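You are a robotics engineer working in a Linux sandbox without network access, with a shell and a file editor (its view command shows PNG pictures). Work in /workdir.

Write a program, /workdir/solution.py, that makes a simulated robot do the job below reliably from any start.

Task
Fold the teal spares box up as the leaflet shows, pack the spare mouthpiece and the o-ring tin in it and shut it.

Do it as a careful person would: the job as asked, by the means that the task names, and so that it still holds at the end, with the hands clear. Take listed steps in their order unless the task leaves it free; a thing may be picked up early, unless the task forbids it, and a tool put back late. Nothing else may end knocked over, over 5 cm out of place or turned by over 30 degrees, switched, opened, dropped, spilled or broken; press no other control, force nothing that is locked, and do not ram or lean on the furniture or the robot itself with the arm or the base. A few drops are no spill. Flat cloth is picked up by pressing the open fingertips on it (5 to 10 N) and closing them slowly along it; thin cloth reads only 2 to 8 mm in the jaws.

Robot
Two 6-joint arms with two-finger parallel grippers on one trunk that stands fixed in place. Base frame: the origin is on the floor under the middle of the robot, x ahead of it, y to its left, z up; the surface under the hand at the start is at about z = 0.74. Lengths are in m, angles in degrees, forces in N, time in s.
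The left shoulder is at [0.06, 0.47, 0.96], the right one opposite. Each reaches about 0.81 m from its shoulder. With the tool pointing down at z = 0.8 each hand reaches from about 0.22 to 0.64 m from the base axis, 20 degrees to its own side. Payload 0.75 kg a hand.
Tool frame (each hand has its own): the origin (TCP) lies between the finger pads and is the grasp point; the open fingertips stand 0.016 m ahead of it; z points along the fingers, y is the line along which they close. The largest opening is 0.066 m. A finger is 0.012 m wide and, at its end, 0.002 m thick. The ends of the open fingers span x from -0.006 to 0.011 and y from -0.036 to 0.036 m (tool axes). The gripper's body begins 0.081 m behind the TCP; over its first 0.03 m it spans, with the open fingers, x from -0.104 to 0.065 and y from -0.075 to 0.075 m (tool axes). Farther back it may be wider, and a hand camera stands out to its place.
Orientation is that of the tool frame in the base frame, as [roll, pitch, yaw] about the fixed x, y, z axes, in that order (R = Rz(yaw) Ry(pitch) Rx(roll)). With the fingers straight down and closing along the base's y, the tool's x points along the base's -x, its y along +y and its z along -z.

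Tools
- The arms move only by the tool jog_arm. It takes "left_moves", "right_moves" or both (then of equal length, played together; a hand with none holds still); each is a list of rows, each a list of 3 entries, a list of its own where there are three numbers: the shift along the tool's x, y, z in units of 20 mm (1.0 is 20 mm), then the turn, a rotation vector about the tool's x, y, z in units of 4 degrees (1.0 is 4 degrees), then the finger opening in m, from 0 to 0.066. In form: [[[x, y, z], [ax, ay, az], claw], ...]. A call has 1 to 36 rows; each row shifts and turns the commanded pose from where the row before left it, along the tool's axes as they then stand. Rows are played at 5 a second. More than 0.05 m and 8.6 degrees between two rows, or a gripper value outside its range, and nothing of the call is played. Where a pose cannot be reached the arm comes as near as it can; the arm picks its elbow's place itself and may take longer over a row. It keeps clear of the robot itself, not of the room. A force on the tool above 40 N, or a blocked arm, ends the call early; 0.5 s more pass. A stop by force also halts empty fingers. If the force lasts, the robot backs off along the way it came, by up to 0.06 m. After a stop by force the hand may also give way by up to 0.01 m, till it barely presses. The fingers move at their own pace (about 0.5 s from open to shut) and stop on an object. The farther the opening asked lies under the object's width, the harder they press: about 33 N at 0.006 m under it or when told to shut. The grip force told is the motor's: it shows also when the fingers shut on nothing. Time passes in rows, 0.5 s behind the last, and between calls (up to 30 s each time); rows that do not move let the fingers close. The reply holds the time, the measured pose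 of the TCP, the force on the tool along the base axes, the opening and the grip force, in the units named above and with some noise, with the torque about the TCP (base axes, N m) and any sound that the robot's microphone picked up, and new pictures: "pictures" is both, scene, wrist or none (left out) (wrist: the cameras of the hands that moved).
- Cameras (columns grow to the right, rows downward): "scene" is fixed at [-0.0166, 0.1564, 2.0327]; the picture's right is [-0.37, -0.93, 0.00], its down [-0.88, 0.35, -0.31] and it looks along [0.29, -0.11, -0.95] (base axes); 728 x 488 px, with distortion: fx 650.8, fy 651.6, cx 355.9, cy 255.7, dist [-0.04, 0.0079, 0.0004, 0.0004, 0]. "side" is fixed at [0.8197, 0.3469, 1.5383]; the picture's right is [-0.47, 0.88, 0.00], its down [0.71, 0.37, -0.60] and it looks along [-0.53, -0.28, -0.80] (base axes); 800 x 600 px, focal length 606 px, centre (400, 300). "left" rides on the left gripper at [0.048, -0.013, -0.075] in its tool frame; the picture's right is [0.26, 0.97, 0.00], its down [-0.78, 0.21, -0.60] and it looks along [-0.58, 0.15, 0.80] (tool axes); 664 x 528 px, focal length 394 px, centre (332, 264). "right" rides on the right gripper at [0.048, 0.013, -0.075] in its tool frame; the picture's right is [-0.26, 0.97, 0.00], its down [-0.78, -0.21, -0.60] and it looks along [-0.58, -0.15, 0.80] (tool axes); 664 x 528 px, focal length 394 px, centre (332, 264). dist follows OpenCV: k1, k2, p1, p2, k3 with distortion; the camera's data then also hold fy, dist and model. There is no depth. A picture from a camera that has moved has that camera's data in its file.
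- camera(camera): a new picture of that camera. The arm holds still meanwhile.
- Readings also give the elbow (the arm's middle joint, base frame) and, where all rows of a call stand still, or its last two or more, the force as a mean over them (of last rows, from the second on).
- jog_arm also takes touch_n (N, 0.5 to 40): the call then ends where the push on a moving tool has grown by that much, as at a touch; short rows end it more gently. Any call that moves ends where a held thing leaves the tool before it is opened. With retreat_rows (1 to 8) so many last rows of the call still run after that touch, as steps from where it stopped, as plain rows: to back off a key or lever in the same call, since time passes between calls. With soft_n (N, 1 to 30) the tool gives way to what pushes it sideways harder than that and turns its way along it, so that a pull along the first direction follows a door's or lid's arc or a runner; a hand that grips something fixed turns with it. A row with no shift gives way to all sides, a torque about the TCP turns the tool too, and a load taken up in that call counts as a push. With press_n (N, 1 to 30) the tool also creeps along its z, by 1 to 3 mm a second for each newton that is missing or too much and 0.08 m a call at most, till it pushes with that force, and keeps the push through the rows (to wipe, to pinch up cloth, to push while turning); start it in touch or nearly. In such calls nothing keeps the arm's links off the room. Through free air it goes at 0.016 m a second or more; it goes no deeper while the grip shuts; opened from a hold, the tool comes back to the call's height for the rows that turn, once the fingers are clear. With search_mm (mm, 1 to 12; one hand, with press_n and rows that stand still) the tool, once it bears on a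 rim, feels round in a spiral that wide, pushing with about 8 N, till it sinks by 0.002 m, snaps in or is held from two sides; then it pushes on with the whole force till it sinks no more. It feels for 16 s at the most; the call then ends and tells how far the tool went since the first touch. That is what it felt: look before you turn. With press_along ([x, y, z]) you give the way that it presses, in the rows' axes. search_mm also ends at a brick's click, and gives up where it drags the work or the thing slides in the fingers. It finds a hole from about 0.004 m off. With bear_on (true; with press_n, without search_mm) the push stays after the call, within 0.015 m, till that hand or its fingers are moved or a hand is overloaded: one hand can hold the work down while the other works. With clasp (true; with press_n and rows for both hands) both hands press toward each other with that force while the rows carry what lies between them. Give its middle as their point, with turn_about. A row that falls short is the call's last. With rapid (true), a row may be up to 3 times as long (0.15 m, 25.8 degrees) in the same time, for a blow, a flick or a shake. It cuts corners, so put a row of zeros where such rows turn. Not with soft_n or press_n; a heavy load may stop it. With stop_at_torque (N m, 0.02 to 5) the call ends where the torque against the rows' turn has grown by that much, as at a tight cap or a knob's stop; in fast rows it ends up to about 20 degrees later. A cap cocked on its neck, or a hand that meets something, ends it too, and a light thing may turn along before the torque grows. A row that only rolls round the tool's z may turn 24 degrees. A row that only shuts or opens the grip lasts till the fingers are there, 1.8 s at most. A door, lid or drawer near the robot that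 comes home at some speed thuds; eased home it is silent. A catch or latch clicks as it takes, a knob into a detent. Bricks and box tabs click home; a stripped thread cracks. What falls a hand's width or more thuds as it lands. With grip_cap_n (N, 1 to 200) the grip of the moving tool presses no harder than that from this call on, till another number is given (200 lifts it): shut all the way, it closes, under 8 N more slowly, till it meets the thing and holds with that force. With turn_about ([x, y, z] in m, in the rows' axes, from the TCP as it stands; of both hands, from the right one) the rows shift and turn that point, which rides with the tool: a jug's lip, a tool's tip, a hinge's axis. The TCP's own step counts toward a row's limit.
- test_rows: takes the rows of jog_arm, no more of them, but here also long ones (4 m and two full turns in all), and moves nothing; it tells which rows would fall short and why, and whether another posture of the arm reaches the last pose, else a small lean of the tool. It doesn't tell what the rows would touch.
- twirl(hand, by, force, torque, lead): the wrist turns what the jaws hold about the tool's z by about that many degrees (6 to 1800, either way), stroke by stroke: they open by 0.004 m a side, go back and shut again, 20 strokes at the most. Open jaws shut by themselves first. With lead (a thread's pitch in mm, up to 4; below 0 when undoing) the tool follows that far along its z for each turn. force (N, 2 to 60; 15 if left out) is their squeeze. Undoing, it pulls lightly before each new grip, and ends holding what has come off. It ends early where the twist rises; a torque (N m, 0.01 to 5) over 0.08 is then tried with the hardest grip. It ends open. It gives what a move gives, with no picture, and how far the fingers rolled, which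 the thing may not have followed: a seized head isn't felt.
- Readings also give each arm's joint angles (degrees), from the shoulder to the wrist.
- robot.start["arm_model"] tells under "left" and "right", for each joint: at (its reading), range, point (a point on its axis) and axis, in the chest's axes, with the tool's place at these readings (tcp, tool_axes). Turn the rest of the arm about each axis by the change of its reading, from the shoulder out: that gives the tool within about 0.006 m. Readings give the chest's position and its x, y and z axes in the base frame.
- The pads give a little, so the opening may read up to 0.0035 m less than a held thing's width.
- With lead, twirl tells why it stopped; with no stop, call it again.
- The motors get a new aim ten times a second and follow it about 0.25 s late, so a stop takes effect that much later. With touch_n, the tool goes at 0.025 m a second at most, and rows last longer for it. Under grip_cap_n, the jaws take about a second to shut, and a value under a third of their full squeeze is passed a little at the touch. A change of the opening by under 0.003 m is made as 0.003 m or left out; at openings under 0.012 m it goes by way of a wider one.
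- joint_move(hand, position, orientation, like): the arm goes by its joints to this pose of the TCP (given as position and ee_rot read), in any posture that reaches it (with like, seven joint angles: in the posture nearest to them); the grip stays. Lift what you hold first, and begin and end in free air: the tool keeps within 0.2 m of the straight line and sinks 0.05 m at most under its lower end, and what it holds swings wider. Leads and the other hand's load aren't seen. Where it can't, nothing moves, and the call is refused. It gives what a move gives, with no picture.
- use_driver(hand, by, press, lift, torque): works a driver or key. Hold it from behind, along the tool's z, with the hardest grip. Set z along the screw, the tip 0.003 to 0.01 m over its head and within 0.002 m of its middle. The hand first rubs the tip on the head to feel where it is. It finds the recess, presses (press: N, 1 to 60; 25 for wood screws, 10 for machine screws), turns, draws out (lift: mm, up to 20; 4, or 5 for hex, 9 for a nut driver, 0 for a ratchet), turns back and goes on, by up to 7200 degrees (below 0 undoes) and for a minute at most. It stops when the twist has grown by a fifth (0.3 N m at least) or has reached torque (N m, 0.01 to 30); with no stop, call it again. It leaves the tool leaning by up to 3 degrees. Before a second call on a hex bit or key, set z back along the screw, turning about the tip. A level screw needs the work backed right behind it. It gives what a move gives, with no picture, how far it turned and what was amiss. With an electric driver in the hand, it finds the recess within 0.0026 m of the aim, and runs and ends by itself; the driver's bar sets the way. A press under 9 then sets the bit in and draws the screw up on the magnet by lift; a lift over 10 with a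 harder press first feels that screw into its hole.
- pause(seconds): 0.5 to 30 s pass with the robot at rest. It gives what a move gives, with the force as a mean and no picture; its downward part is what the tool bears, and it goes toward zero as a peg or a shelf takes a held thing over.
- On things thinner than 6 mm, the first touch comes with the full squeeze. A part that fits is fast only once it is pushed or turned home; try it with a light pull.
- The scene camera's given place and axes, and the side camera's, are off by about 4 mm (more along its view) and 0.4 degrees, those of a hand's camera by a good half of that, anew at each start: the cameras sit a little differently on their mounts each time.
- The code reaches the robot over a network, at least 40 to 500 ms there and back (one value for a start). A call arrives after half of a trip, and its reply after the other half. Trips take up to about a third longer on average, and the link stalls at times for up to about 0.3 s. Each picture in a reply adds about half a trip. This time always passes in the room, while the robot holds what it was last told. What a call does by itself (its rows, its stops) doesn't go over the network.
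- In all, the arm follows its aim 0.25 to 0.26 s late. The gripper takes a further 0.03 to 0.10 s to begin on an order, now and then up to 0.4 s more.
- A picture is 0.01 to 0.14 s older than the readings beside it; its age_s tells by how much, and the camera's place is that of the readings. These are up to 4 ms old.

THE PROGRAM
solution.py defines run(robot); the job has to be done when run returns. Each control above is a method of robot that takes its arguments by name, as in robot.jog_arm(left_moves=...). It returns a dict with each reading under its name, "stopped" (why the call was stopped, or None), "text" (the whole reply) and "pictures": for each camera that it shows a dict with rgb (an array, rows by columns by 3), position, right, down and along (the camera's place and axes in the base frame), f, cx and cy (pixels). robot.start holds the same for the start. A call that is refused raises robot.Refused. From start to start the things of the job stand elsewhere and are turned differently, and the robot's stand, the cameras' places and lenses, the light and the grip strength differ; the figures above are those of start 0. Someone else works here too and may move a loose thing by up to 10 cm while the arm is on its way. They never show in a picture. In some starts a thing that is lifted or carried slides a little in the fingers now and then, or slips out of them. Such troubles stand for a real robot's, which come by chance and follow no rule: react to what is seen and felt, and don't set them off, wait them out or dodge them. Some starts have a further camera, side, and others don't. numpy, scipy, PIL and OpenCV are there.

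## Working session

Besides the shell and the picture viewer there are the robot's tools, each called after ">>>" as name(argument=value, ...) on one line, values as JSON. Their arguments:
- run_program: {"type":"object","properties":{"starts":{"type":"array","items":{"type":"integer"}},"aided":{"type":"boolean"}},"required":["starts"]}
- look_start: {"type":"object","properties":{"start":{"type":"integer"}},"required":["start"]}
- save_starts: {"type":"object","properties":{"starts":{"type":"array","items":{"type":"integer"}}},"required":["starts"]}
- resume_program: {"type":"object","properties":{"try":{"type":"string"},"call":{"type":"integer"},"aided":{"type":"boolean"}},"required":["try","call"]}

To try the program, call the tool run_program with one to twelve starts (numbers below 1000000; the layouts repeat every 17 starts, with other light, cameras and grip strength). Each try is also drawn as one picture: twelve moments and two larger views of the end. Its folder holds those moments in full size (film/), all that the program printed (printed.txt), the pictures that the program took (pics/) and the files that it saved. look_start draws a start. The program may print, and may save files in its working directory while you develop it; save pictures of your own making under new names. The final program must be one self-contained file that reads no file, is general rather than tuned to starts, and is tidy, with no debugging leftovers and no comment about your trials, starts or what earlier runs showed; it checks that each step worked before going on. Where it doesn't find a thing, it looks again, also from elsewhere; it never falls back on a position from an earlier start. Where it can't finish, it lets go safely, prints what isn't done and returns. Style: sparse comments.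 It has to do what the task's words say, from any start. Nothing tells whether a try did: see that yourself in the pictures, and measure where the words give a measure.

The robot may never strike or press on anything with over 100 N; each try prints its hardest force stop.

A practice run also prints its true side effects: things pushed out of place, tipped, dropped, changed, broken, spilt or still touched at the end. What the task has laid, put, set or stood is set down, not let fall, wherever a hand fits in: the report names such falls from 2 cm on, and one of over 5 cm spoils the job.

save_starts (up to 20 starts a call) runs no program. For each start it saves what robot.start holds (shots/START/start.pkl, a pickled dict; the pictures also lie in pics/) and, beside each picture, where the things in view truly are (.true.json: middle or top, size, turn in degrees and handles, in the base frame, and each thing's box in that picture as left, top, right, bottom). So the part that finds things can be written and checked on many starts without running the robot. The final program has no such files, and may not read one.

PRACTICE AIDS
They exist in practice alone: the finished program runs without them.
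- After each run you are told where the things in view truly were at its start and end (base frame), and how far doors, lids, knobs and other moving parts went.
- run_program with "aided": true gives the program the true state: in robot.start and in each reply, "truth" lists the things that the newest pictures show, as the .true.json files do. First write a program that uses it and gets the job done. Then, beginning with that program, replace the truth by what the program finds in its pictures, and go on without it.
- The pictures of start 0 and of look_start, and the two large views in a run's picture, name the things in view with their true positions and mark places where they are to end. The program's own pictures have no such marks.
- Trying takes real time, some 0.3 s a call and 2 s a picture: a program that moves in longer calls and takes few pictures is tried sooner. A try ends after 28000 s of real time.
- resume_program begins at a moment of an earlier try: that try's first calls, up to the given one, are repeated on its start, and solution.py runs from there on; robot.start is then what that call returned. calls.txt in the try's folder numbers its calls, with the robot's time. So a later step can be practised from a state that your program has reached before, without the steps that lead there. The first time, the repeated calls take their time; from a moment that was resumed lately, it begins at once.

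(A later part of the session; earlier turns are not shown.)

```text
truly, parts that move: teal spares box inner wall turns from 90 (shut) to 0 (open) degrees: -0 at the start, -0 to 106.9 on the way, 89.2 at the end; teal spares box wall top turns from 90 (shut) to 0 (open) degrees: -0 at the start, -0.8 to 100.7 on the way, 90.1 at the end; teal spares box right front ear turns from 90 (shut) to 0 (open) degrees: -0 at the start, -23.6 to 148.5 on the way, 89.6 at the end; teal spares box front wall turns from 90 (shut) to 0 (open) degrees: -0 at the start, -4.1 to 90.4 on the way, 89.5 at the end; teal spares box left lid wing turns from 90 (shut) to 0 (open) degrees: 0 at the start, 0 to 152.1 on the way, 90 at the end; teal spares box right side turns from 90 (shut) to 0 (open) degrees: -0 at the start, -0 to 147.7 on the way, 90 at the end; teal spares box left front ear turns from 90 (shut) to 0 (open) degrees: -0 at the start, -32.4 to 149.9 on the way, 89.6 at the end; teal spares box left back ear turns from 90 (shut) to 0 (open) degrees: 0 at the start, -32.3 to 150.6 on the way, 89.5 at the end
The box is folded, packed and shut.

start 80: the program ran to its end; ended at 1132 s after 512 calls; force stops 0; side effects: none; picture: runs/081_start80/film.png
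truly, at the start (base frame, m): teal spares box middle [0.297, -0.043, 0.741], turned 15.0 degrees; spare mouthpiece middle [0.33, 0.246, 0.749], turned 24.0 degrees; teal spares box inside top [0.297, -0.042, 0.742], turned 15.0 degrees; o-ring tin middle [0.354, -0.313, 0.748], turned -114.0 degrees; teal spares box inner wall middle [0.334, -0.183, 0.741], turned to -0.0 degrees (shut 90.0, open 0.0); teal spares box back wall middle [0.276, 0.041, 0.741], turned to -0.0 degrees (shut 90.0, open 0.0); teal spares box lid middle [0.255, 0.121, 0.741], turned to -0.0 degrees (shut 90.0, open 0.0); teal spares box wall top middle [0.327, -0.155, 0.741], turned to -0.0 degrees (shut 90.0, open 0.0); teal spares box right lid wing middle [0.348, 0.149, 0.741], turned to 0.0 degrees (shut 90.0, open 0.0); teal spares box front wall middle [0.319, -0.127, 0.741], turned to -0.0 degrees (shut 90.0, open 0.0); teal spares box right back ear middle [0.38, 0.067, 0.741], turned to 0.0 degrees (shut 90.0, open 0.0); teal spares box lid flap middle [0.235, 0.198, 0.741], turned to -0.0 degrees (shut 90.0, open 0.0); teal spares box left lid wing middle [0.16, 0.1, 0.741], turned to 0.0 degrees (shut 90.0, open 0.0); teal spares box left back ear middle [0.172, 0.013, 0.741], turned to 0.0 degrees (shut 90.0, open 0.0); teal spares box right front ear middle [0.423, -0.1, 0.741], turned to -0.0 degrees (shut 90.0, open 0.0); teal spares box left front ear middle [0.215, -0.154, 0.741], turned to -0.0 degrees (shut 90.0, open 0.0)
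truly, at the end (base frame, m): teal spares box middle [0.352, -0.013, 0.741], turned -2.0 degrees; spare mouthpiece middle [0.325, -0.01, 0.751], turned 90.0 degrees; teal spares box inside top [0.353, -0.012, 0.742], turned -2.0 degrees; o-ring tin middle [0.383, -0.012, 0.75], turned -116.0 degrees; teal spares box wall top middle [0.351, -0.07, 0.795], turned to 91.8 degrees (shut 90.0, open 0.0); teal spares box front wall middle [0.35, -0.073, 0.768], turned to 89.5 degrees (shut 90.0, open 0.0); teal spares box lid flap middle [0.351, -0.064, 0.771], turned to 87.0 degrees (shut 90.0, open 0.0); teal spares box inner wall middle [0.351, -0.068, 0.768], turned to 87.5 degrees (shut 90.0, open 0.0); teal spares box right front ear middle [0.402, -0.072, 0.768], turned to 89.6 degrees (shut 90.0, open 0.0); teal spares box left front ear middle [0.299, -0.069, 0.768], turned to 89.6 degrees (shut 90.0, open 0.0); teal spares box lid middle [0.353, -0.007, 0.794], turned to 92.9 degrees (shut 90.0, open 0.0); teal spares box right lid wing middle [0.43, -0.013, 0.774], turned to 89.3 degrees (shut 90.0, open 0.0); teal spares box left lid wing middle [0.275, -0.008, 0.774], turned to 90.5 degrees (shut 90.0, open 0.0); teal spares box right side middle [0.434, -0.016, 0.768], turned to 89.5 degrees (shut 90.0, open 0.0); teal spares box left side middle [0.271, -0.01, 0.768], turned to 89.5 degrees (shut 90.0, open 0.0); teal spares box back wall middle [0.355, 0.048, 0.768], turned to 87.8 degrees (shut 90.0, open 0.0)
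truly, parts that move: teal spares box inner wall turns from 90 (shut) to 0 (open) degrees: -0 at the start, -0 to 107.9 on the way, 87.5 at the end; teal spares box back wall turns from 90 (shut) to 0 (open) degrees: -0 at the start, -1.1 to 90.5 on the way, 87.8 at the end; teal spares box lid turns from 90 (shut) to 0 (open) degrees: -0 at the start, -0.3 to 93 on the way, 92.9 at the end; teal spares box wall top turns from 90 (shut) to 0 (open) degrees: -0 at the start, -0.7 to 101.9 on the way, 91.8 at the end; teal spares box right lid wing turns from 90 (shut) to 0 (open) degrees: 0 at the start, 0 to 150.5 on the way, 89.3 at the end; teal spares box front wall turns from 90 (shut) to 0 (open) degrees: -0 at the start, -2.5 to 90.5 on the way, 89.5 at the end; teal spares box right back ear turns from 90 (shut) to 0 (open) degrees: 0 at the start, -21.4 to 150.8 on the way, 89.5 at the end; teal spares box lid flap turns from 90 (shut) to 0 (open) degrees: -0 at the start, -17.5 to 123.6 on the way, 87 at the end
set the mouthpiece aside: the mouthpiece was missed
The box is folded, packed and shut.

start 81: the program ran to its end; ended at 1177 s after 514 calls; force stops 0; side effects: none; picture: runs/081_start81/film.png
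truly, at the start (base frame, m): teal spares box middle [0.41, -0.109, 0.741], turned 21.0 degrees; spare mouthpiece middle [0.427, 0.206, 0.749], turned 29.0 degrees; teal spares box inside top [0.41, -0.108, 0.742], turned 21.0 degrees; o-ring tin middle [0.426, -0.336, 0.748], turned -95.0 degrees; teal spares box lid middle [0.351, 0.05, 0.741], turned to -0.0 degrees (shut 90.0, open 0.0); teal spares box lid flap middle [0.323, 0.123, 0.741], turned to -0.0 degrees (shut 90.0, open 0.0); teal spares box back wall middle [0.38, -0.028, 0.741], turned to -0.0 degrees (shut 90.0, open 0.0); teal spares box right lid wing middle [0.441, 0.087, 0.741], turned to 0.0 degrees (shut 90.0, open 0.0); teal spares box left lid wing middle [0.258, 0.018, 0.741], turned to 0.0 degrees (shut 90.0, open 0.0); teal spares box right back ear middle [0.481, 0.009, 0.741], turned to 0.0 degrees (shut 90.0, open 0.0); teal spares box left back ear middle [0.279, -0.067, 0.741], turned to 0.0 degrees (shut 90.0, open 0.0); teal spares box inner wall middle [0.461, -0.245, 0.741], turned to -0.0 degrees (shut 90.0, open 0.0); teal spares box left front ear middle [0.34, -0.228, 0.741], turned to -0.0 degrees (shut 90.0, open 0.0); teal spares box wall top middle [0.451, -0.218, 0.741], turned to -0.0 degrees (shut 90.0, open 0.0); teal spares box front wall middle [0.441, -0.191, 0.741], turned to -0.0 degrees (shut 90.0, open 0.0); teal spares box right side middle [0.512, -0.071, 0.741], turned to -0.0 degrees (shut 90.0, open 0.0)
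truly, at the end (base frame, m): teal spares box middle [0.355, -0.014, 0.741], turned -1.0 degrees; spare mouthpiece middle [0.333, -0.01, 0.751], turned 90.0 degrees; teal spares box inside top [0.355, -0.013, 0.742], turned -1.0 degrees; teal spares box wall top middle [0.355, -0.071, 0.795], turned to 89.6 degrees (shut 90.0, open 0.0); teal spares box front wall middle [0.355, -0.074, 0.768], turned to 89.5 degrees (shut 90.0, open 0.0); teal spares box inner wall middle [0.355, -0.069, 0.768], turned to 89.7 degrees (shut 90.0, open 0.0); teal spares box lid flap middle [0.355, -0.065, 0.768], turned to 85.4 degrees (shut 90.0, open 0.0); teal spares box right front ear middle [0.407, -0.072, 0.768], turned to 89.6 degrees (shut 90.0, open 0.0); teal spares box left front ear middle [0.303, -0.071, 0.768], turned to 89.6 degrees (shut 90.0, open 0.0); teal spares box lid middle [0.355, -0.008, 0.793], turned to 94.4 degrees (shut 90.0, open 0.0); teal spares box right lid wing middle [0.433, -0.011, 0.773], turned to 89.2 degrees (shut 90.0, open 0.0); teal spares box left lid wing middle [0.278, -0.01, 0.773], turned to 89.8 degrees (shut 90.0, open 0.0); teal spares box right side middle [0.437, -0.015, 0.768], turned to 89.6 degrees (shut 90.0, open 0.0); teal spares box left side middle [0.274, -0.013, 0.768], turned to 90.1 degrees (shut 90.0, open 0.0); teal spares box back wall middle [0.356, 0.047, 0.768], turned to 87.9 degrees (shut 90.0, open 0.0); teal spares box right back ear middle [0.408, 0.043, 0.768], turned to 89.5 degrees (shut 90.0, open 0.0)
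truly, parts that move: teal spares box lid turns from 90 (shut) to 0 (open) degrees: -0 at the start, -0.3 to 94.4 on the way, 94.4 at the end; teal spares box lid flap turns from 90 (shut) to 0 (open) degrees: -0 at the start, -18.7 to 114.3 on the way, 85.4 at the end; teal spares box back wall turns from 90 (shut) to 0 (open) degrees: -0 at the start, -1.1 to 90.5 on the way, 87.9 at the end; teal spares box right lid wing turns from 90 (shut) to 0 (open) degrees: 0 at the start, 0 to 151.1 on the way, 89.2 at the end; teal spares box left lid wing turns from 90 (shut) to 0 (open) degrees: 0 at the start, 0 to 152.1 on the way, 89.8 at the end; teal spares box right back ear turns from 90 (shut) to 0 (open) degrees: 0 at the start, -20.6 to 150.7 on the way, 89.5 at the end; teal spares box left back ear turns from 90 (shut) to 0 (open) degrees: 0 at the start, -27.7 to 150.1 on the way, 89.5 at the end; teal spares box inner wall turns from 90 (shut) to 0 (open) degrees: -0 at the start, -0 to 106.8 on the way, 89.7 at the end
pack the mouthpiece: the mouthpiece was missed
The box is folded, packed and shut.

start 82: the program ran to its end; ended at 1027 s after 485 calls; force stops 0; side effects: none; picture: runs/081_start82/film.png
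truly, at the start (base frame, m): teal spares box middle [0.396, -0.089, 0.741], turned 9.0 degrees; spare mouthpiece middle [0.394, 0.241, 0.749], turned 2.0 degrees; teal spares box inside top [0.396, -0.088, 0.742], turned 9.0 degrees; o-ring tin middle [0.451, -0.318, 0.748], turned -84.0 degrees; teal spares box inner wall middle [0.417, -0.232, 0.741], turned to -0.0 degrees (shut 90.0, open 0.0); teal spares box wall top middle [0.413, -0.204, 0.741], turned to -0.0 degrees (shut 90.0, open 0.0); teal spares box front wall middle [0.409, -0.175, 0.741], turned to -0.0 degrees (shut 90.0, open 0.0); teal spares box right front ear middle [0.515, -0.158, 0.741], turned to -0.0 degrees (shut 90.0, open 0.0); teal spares box left front ear middle [0.302, -0.191, 0.741], turned to -0.0 degrees (shut 90.0, open 0.0); teal spares box lid middle [0.37, 0.079, 0.741], turned to -0.0 degrees (shut 90.0, open 0.0); teal spares box lid flap middle [0.359, 0.157, 0.741], turned to -0.0 degrees (shut 90.0, open 0.0); blue hose middle [0.552, -0.455, 0.744]; teal spares box left lid wing middle [0.274, 0.067, 0.741], turned to 0.0 degrees (shut 90.0, open 0.0); teal spares box back wall middle [0.383, -0.003, 0.741], turned to -0.0 degrees (shut 90.0, open 0.0); teal spares box right lid wing middle [0.466, 0.096, 0.741], turned to 0.0 degrees (shut 90.0, open 0.0); teal spares box left back ear middle [0.276, -0.02, 0.741], turned to 0.0 degrees (shut 90.0, open 0.0)
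truly, at the end (base frame, m): teal spares box middle [0.351, -0.01, 0.741], turned -1.0 degrees; spare mouthpiece middle [0.325, -0.007, 0.751], turned 92.0 degrees; teal spares box inside top [0.351, -0.009, 0.742], turned -1.0 degrees; o-ring tin middle [0.387, -0.007, 0.75], turned -85.0 degrees; teal spares box wall top middle [0.351, -0.068, 0.795], turned to 89.3 degrees (shut 90.0, open 0.0); teal spares box front wall middle [0.351, -0.07, 0.768], turned to 89.5 degrees (shut 90.0, open 0.0); teal spares box inner wall middle [0.351, -0.065, 0.768], turned to 89.9 degrees (shut 90.0, open 0.0); teal spares box lid flap middle [0.351, -0.062, 0.77], turned to 86.5 degrees (shut 90.0, open 0.0); teal spares box right front ear middle [0.402, -0.068, 0.768], turned to 89.6 degrees (shut 90.0, open 0.0); teal spares box left front ear middle [0.299, -0.067, 0.768], turned to 89.6 degrees (shut 90.0, open 0.0); teal spares box lid middle [0.352, -0.005, 0.794], turned to 93.4 degrees (shut 90.0, open 0.0); teal spares box right lid wing middle [0.429, -0.009, 0.774], turned to 89.7 degrees (shut 90.0, open 0.0); teal spares box left lid wing middle [0.274, -0.006, 0.774], turned to 90.2 degrees (shut 90.0, open 0.0); teal spares box right side middle [0.433, -0.011, 0.768], turned to 89.9 degrees (shut 90.0, open 0.0); teal spares box left side middle [0.271, -0.009, 0.768], turned to 90.1 degrees (shut 90.0, open 0.0); teal spares box back wall middle [0.352, 0.05, 0.768], turned to 87.8 degrees (shut 90.0, open 0.0)
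truly, parts that move: teal spares box inner wall turns from 90 (shut) to 0 (open) degrees: -0 at the start, -0 to 107.9 on the way, 89.9 at the end; teal spares box wall top turns from 90 (shut) to 0 (open) degrees: -0 at the start, -0.8 to 101.8 on the way, 89.3 at the end; teal spares box front wall turns from 90 (shut) to 0 (open) degrees: -0 at the start, -5 to 90.5 on the way, 89.5 at the end; teal spares box right front ear turns from 90 (shut) to 0 (open) degrees: -0 at the start, -20.8 to 149.6 on the way, 89.6 at the end; teal spares box left front ear turns from 90 (shut) to 0 (open) degrees: -0 at the start, -27.8 to 150.1 on the way, 89.6 at the end; teal spares box lid turns from 90 (shut) to 0 (open) degrees: -0 at the start, -0.4 to 93.4 on the way, 93.4 at the end; teal spares box lid flap turns from 90 (shut) to 0 (open) degrees: -0 at the start, -19.3 to 117.3 on the way, 86.5 at the end; teal spares box left lid wing turns from 90 (shut) to 0 (open) degrees: 0 at the start, 0 to 152.1 on the way, 90.2 at the end
The box is folded, packed and shut.

start 83: the program ran to its end; ended at 1209 s after 502 calls; force stops 0; side effects: none; picture: runs/081_start83/film.png
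truly, at the start (base frame, m): teal spares box middle [0.435, -0.048, 0.741], turned 20.0 degrees; spare mouthpiece middle [0.43, 0.289, 0.749], turned -27.0 degrees; teal spares box inside top [0.435, -0.047, 0.742], turned 20.0 degrees; o-ring tin middle [0.47, -0.265, 0.748], turned -90.0 degrees; teal spares box lid flap middle [0.349, 0.185, 0.741], turned to -0.0 degrees (shut 90.0, open 0.0); teal spares box lid middle [0.376, 0.111, 0.741], turned to -0.0 degrees (shut 90.0, open 0.0); teal spares box left front ear middle [0.364, -0.167, 0.741], turned to -0.0 degrees (shut 90.0, open 0.0); teal spares box right lid wing middle [0.466, 0.148, 0.741], turned to 0.0 degrees (shut 90.0, open 0.0); teal spares box front wall middle [0.465, -0.13, 0.741], turned to -0.0 degrees (shut 90.0, open 0.0); teal spares box left side middle [0.334, -0.086, 0.741], turned to -0.0 degrees (shut 90.0, open 0.0); teal spares box wall top middle [0.475, -0.157, 0.741], turned to -0.0 degrees (shut 90.0, open 0.0); teal spares box inner wall middle [0.485, -0.184, 0.741], turned to -0.0 degrees (shut 90.0, open 0.0); teal spares box left lid wing middle [0.284, 0.08, 0.741], turned to 0.0 degrees (shut 90.0, open 0.0); teal spares box back wall middle [0.405, 0.033, 0.741], turned to -0.0 degrees (shut 90.0, open 0.0); teal spares box right back ear middle [0.506, 0.07, 0.741], turned to 0.0 degrees (shut 90.0, open 0.0); teal spares box left back ear middle [0.304, -0.005, 0.741], turned to 0.0 degrees (shut 90.0, open 0.0)
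truly, at the end (base frame, m): teal spares box middle [0.349, -0.004, 0.741], turned -1.0 degrees; spare mouthpiece middle [0.323, -0.002, 0.751], turned 89.0 degrees; teal spares box inside top [0.349, -0.003, 0.742], turned -1.0 degrees; o-ring tin middle [0.381, -0.002, 0.75], turned -91.0 degrees; teal spares box wall top middle [0.348, -0.062, 0.795], turned to 89.9 degrees (shut 90.0, open 0.0); teal spares box front wall middle [0.348, -0.064, 0.768], turned to 89.5 degrees (shut 90.0, open 0.0); teal spares box inner wall middle [0.348, -0.059, 0.768], turned to 89.3 degrees (shut 90.0, open 0.0); teal spares box lid flap middle [0.348, -0.056, 0.771], turned to 87.0 degrees (shut 90.0, open 0.0); teal spares box right front ear middle [0.4, -0.063, 0.768], turned to 89.6 degrees (shut 90.0, open 0.0); teal spares box left front ear middle [0.296, -0.061, 0.768], turned to 89.6 degrees (shut 90.0, open 0.0); teal spares box lid middle [0.349, 0.001, 0.794], turned to 92.9 degrees (shut 90.0, open 0.0); teal spares box right lid wing middle [0.427, -0.003, 0.774], turned to 90.0 degrees (shut 90.0, open 0.0); teal spares box left lid wing middle [0.272, -0.001, 0.774], turned to 90.1 degrees (shut 90.0, open 0.0); teal spares box right side middle [0.43, -0.006, 0.768], turned to 89.5 degrees (shut 90.0, open 0.0); teal spares box left side middle [0.268, -0.003, 0.768], turned to 89.7 degrees (shut 90.0, open 0.0); teal spares box back wall middle [0.35, 0.056, 0.768], turned to 87.8 degrees (shut 90.0, open 0.0)
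truly, parts that move: teal spares box lid flap turns from 90 (shut) to 0 (open) degrees: -0 at the start, -17.5 to 129.6 on the way, 87 at the end; teal spares box lid turns from 90 (shut) to 0 (open) degrees: -0 at the start, -0.5 to 92.9 on the way, 92.9 at the end; teal spares box left front ear turns from 90 (shut) to 0 (open) degrees: -0 at the start, -27.7 to 150.2 on the way, 89.6 at the end; teal spares box right lid wing turns from 90 (shut) to 0 (open) degrees: 0 at the start, 0 to 151.5 on the way, 90 at the end; teal spares box front wall turns from 90 (shut) to 0 (open) degrees: -0 at the start, -1.2 to 90.4 on the way, 89.5 at the end; teal spares box left side turns from 90 (shut) to 0 (open) degrees: -0 at the start, -0 to 149.2 on the way, 89.7 at the end; teal spares box wall top turns from 90 (shut) to 0 (open) degrees: -0 at the start, -0.7 to 101.8 on the way, 89.9 at the end; teal spares box inner wall turns from 90 (shut) to 0 (open) degrees: -0 at the start, -0.6 to 106 on the way, 89.3 at the end
The box is folded, packed and shut.
```

```bash
cd /workdir; sh -c 'cat src/a_arm.py src/b_box.py src/c_see.py src/d_bench.py src/e_job.py | cmp - solution.py && echo solution is final build'; cp solution.py old/solution_081.py; cat runs/081_start75/printed.txt | cut -c1-200; ls runs/081_start75; grep -n joint_move runs/081_start75/calls.txt | head -20; ls runs/081_start81/pics | grep png | tail -12
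```

```text
solution is final build
fold an ear: stopped in row 17 (left hand): the force on the tool passed its limit at 40 N (the readings are from after the stop); the commanded pose is now the measured one
Stopped: could not latch the front wall. Not done: latch the front wall; fold the back wall, wings and flap; pack the mouthpiece; pack the tin; shut the lid.
calls.txt
film
film.png
pics
printed.txt
solution.py
3:3 6.4 s joint_move
4:4 7.2 s joint_move
236:236 422.7 s joint_move
237:237 423.5 s joint_move
508_left.png
509_right.png
512_right.png
514_right.png
527_right.png
528_right.png
529_scene.png
534_left.png
535_right.png
550_left.png
551_right.png
552_scene.png
```

View /workdir/runs/081_start75/film.png

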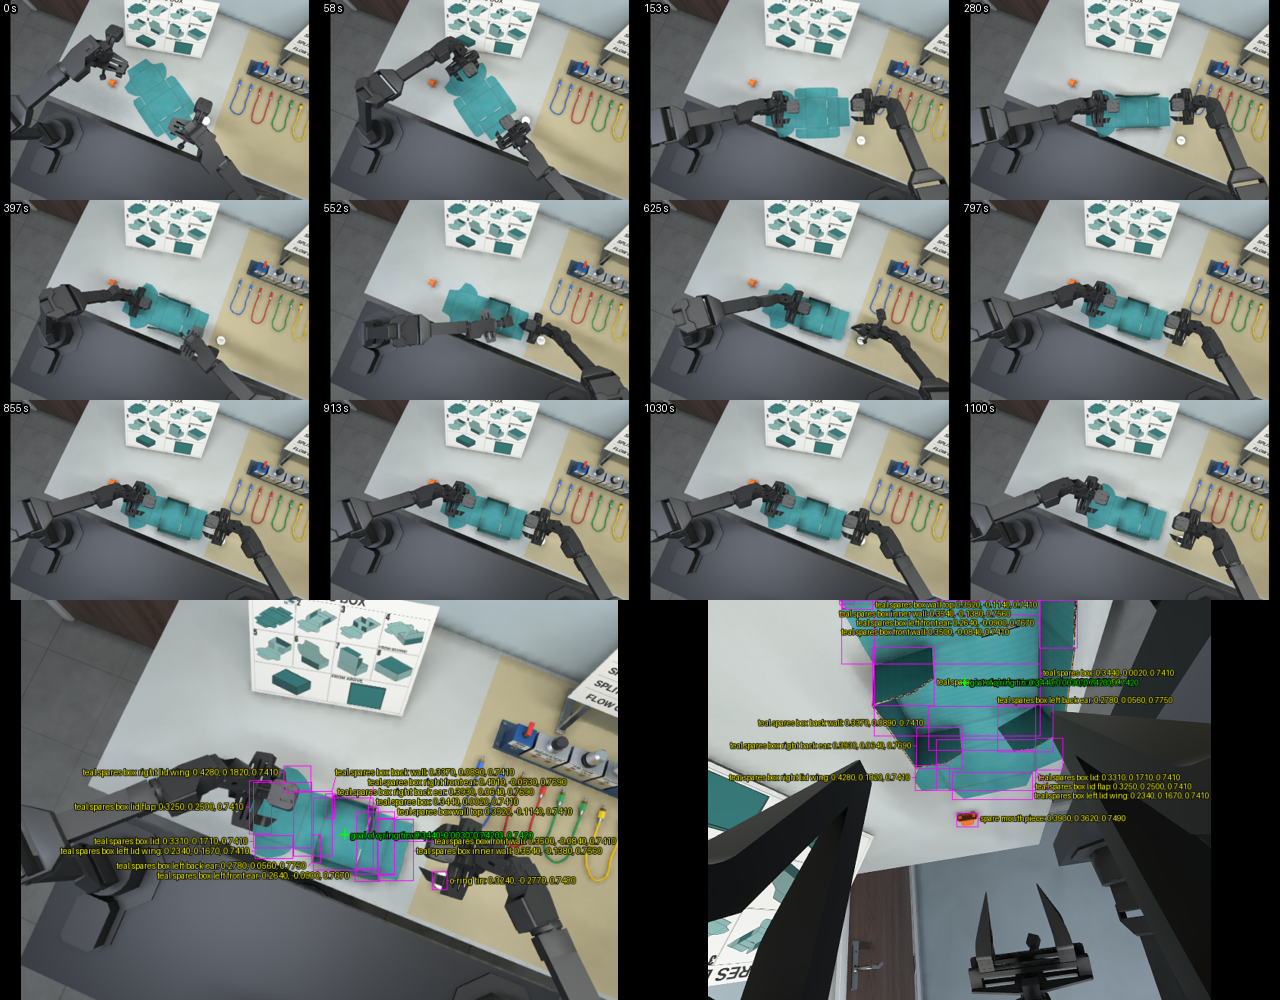

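View /workdir/runs/081_start81/film.png

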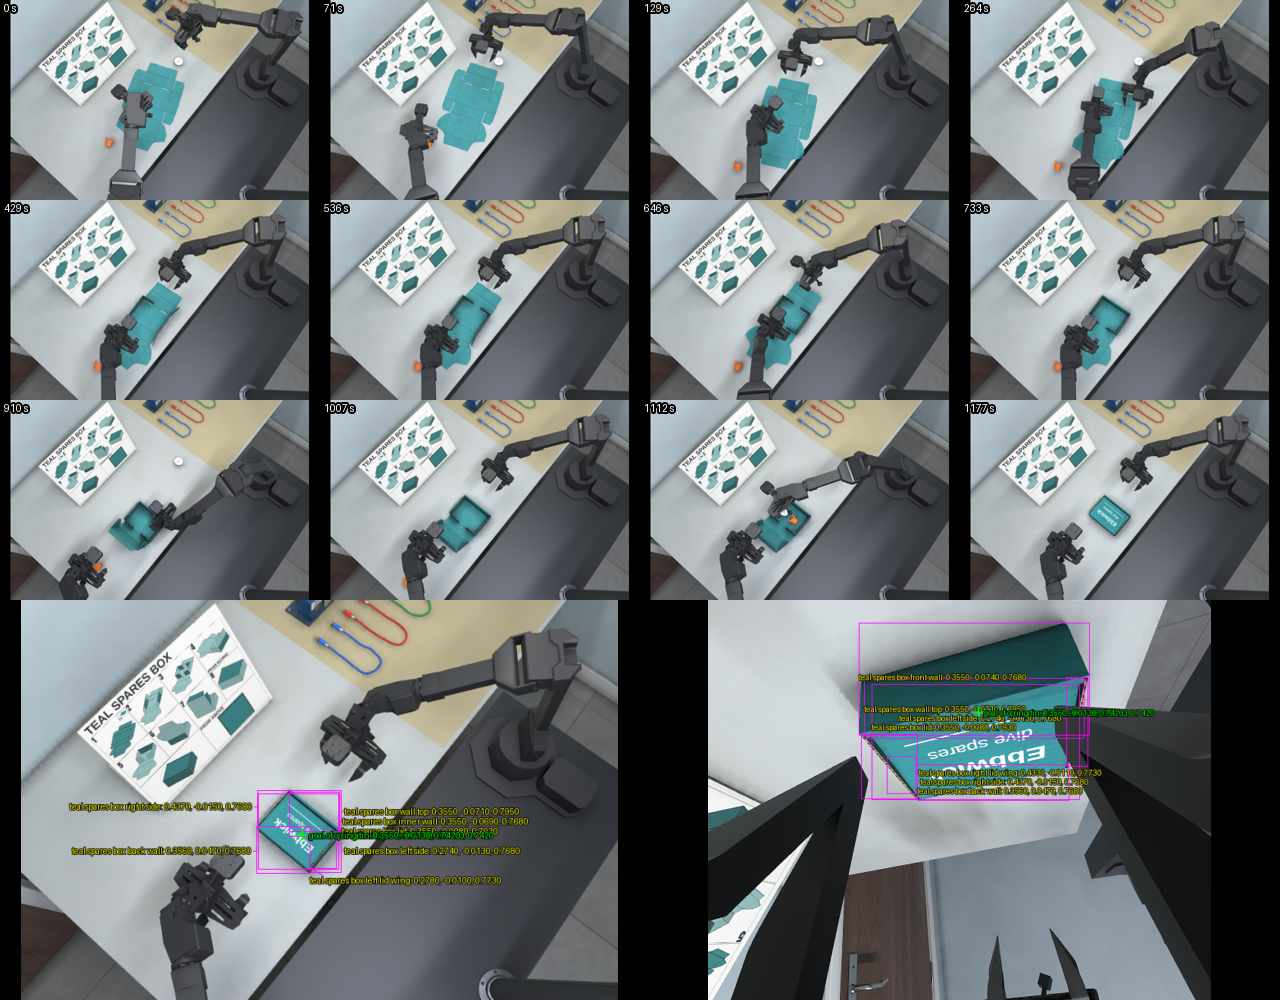

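```bash
cd /workdir && cmp solution.py old/solution_081.py && echo same && wc -l solution.py src/*.py && ls runs | tail -15 && cat build.sh
```

```text
same
  1493 solution.py
   281 src/a_arm.py
    94 src/b_box.py
   357 src/c_see.py
   212 src/d_bench.py
   110 src/dev.py
   549 src/e_job.py
  3096 total
080_start69
080_start70
080_start71
081_start72
081_start73
081_start74
081_start75
081_start76
081_start77
081_start78
081_start79
081_start80
081_start81
081_start82
081_start83
# build.sh final | dev [run call [upto]]
cd /workdir; cat src/a_arm.py src/b_box.py src/c_see.py src/d_bench.py src/e_job.py > solution.py
if [ "$1" = dev ]; then cat src/dev.py >> solution.py
  if [ -n "$2" ] && [ "$2" != - ]; then echo "RES=('$(basename runs/$(echo $2 | sed 's/\./_start/'))',$3)" >> solution.py; else echo "RES=None" >> solution.py; fi
  echo "UPTO=${4:-99}" >> solution.py; [ -f src/extra.py ] && cat src/extra.py >> solution.py
fi; python3 -m py_compile solution.py
```

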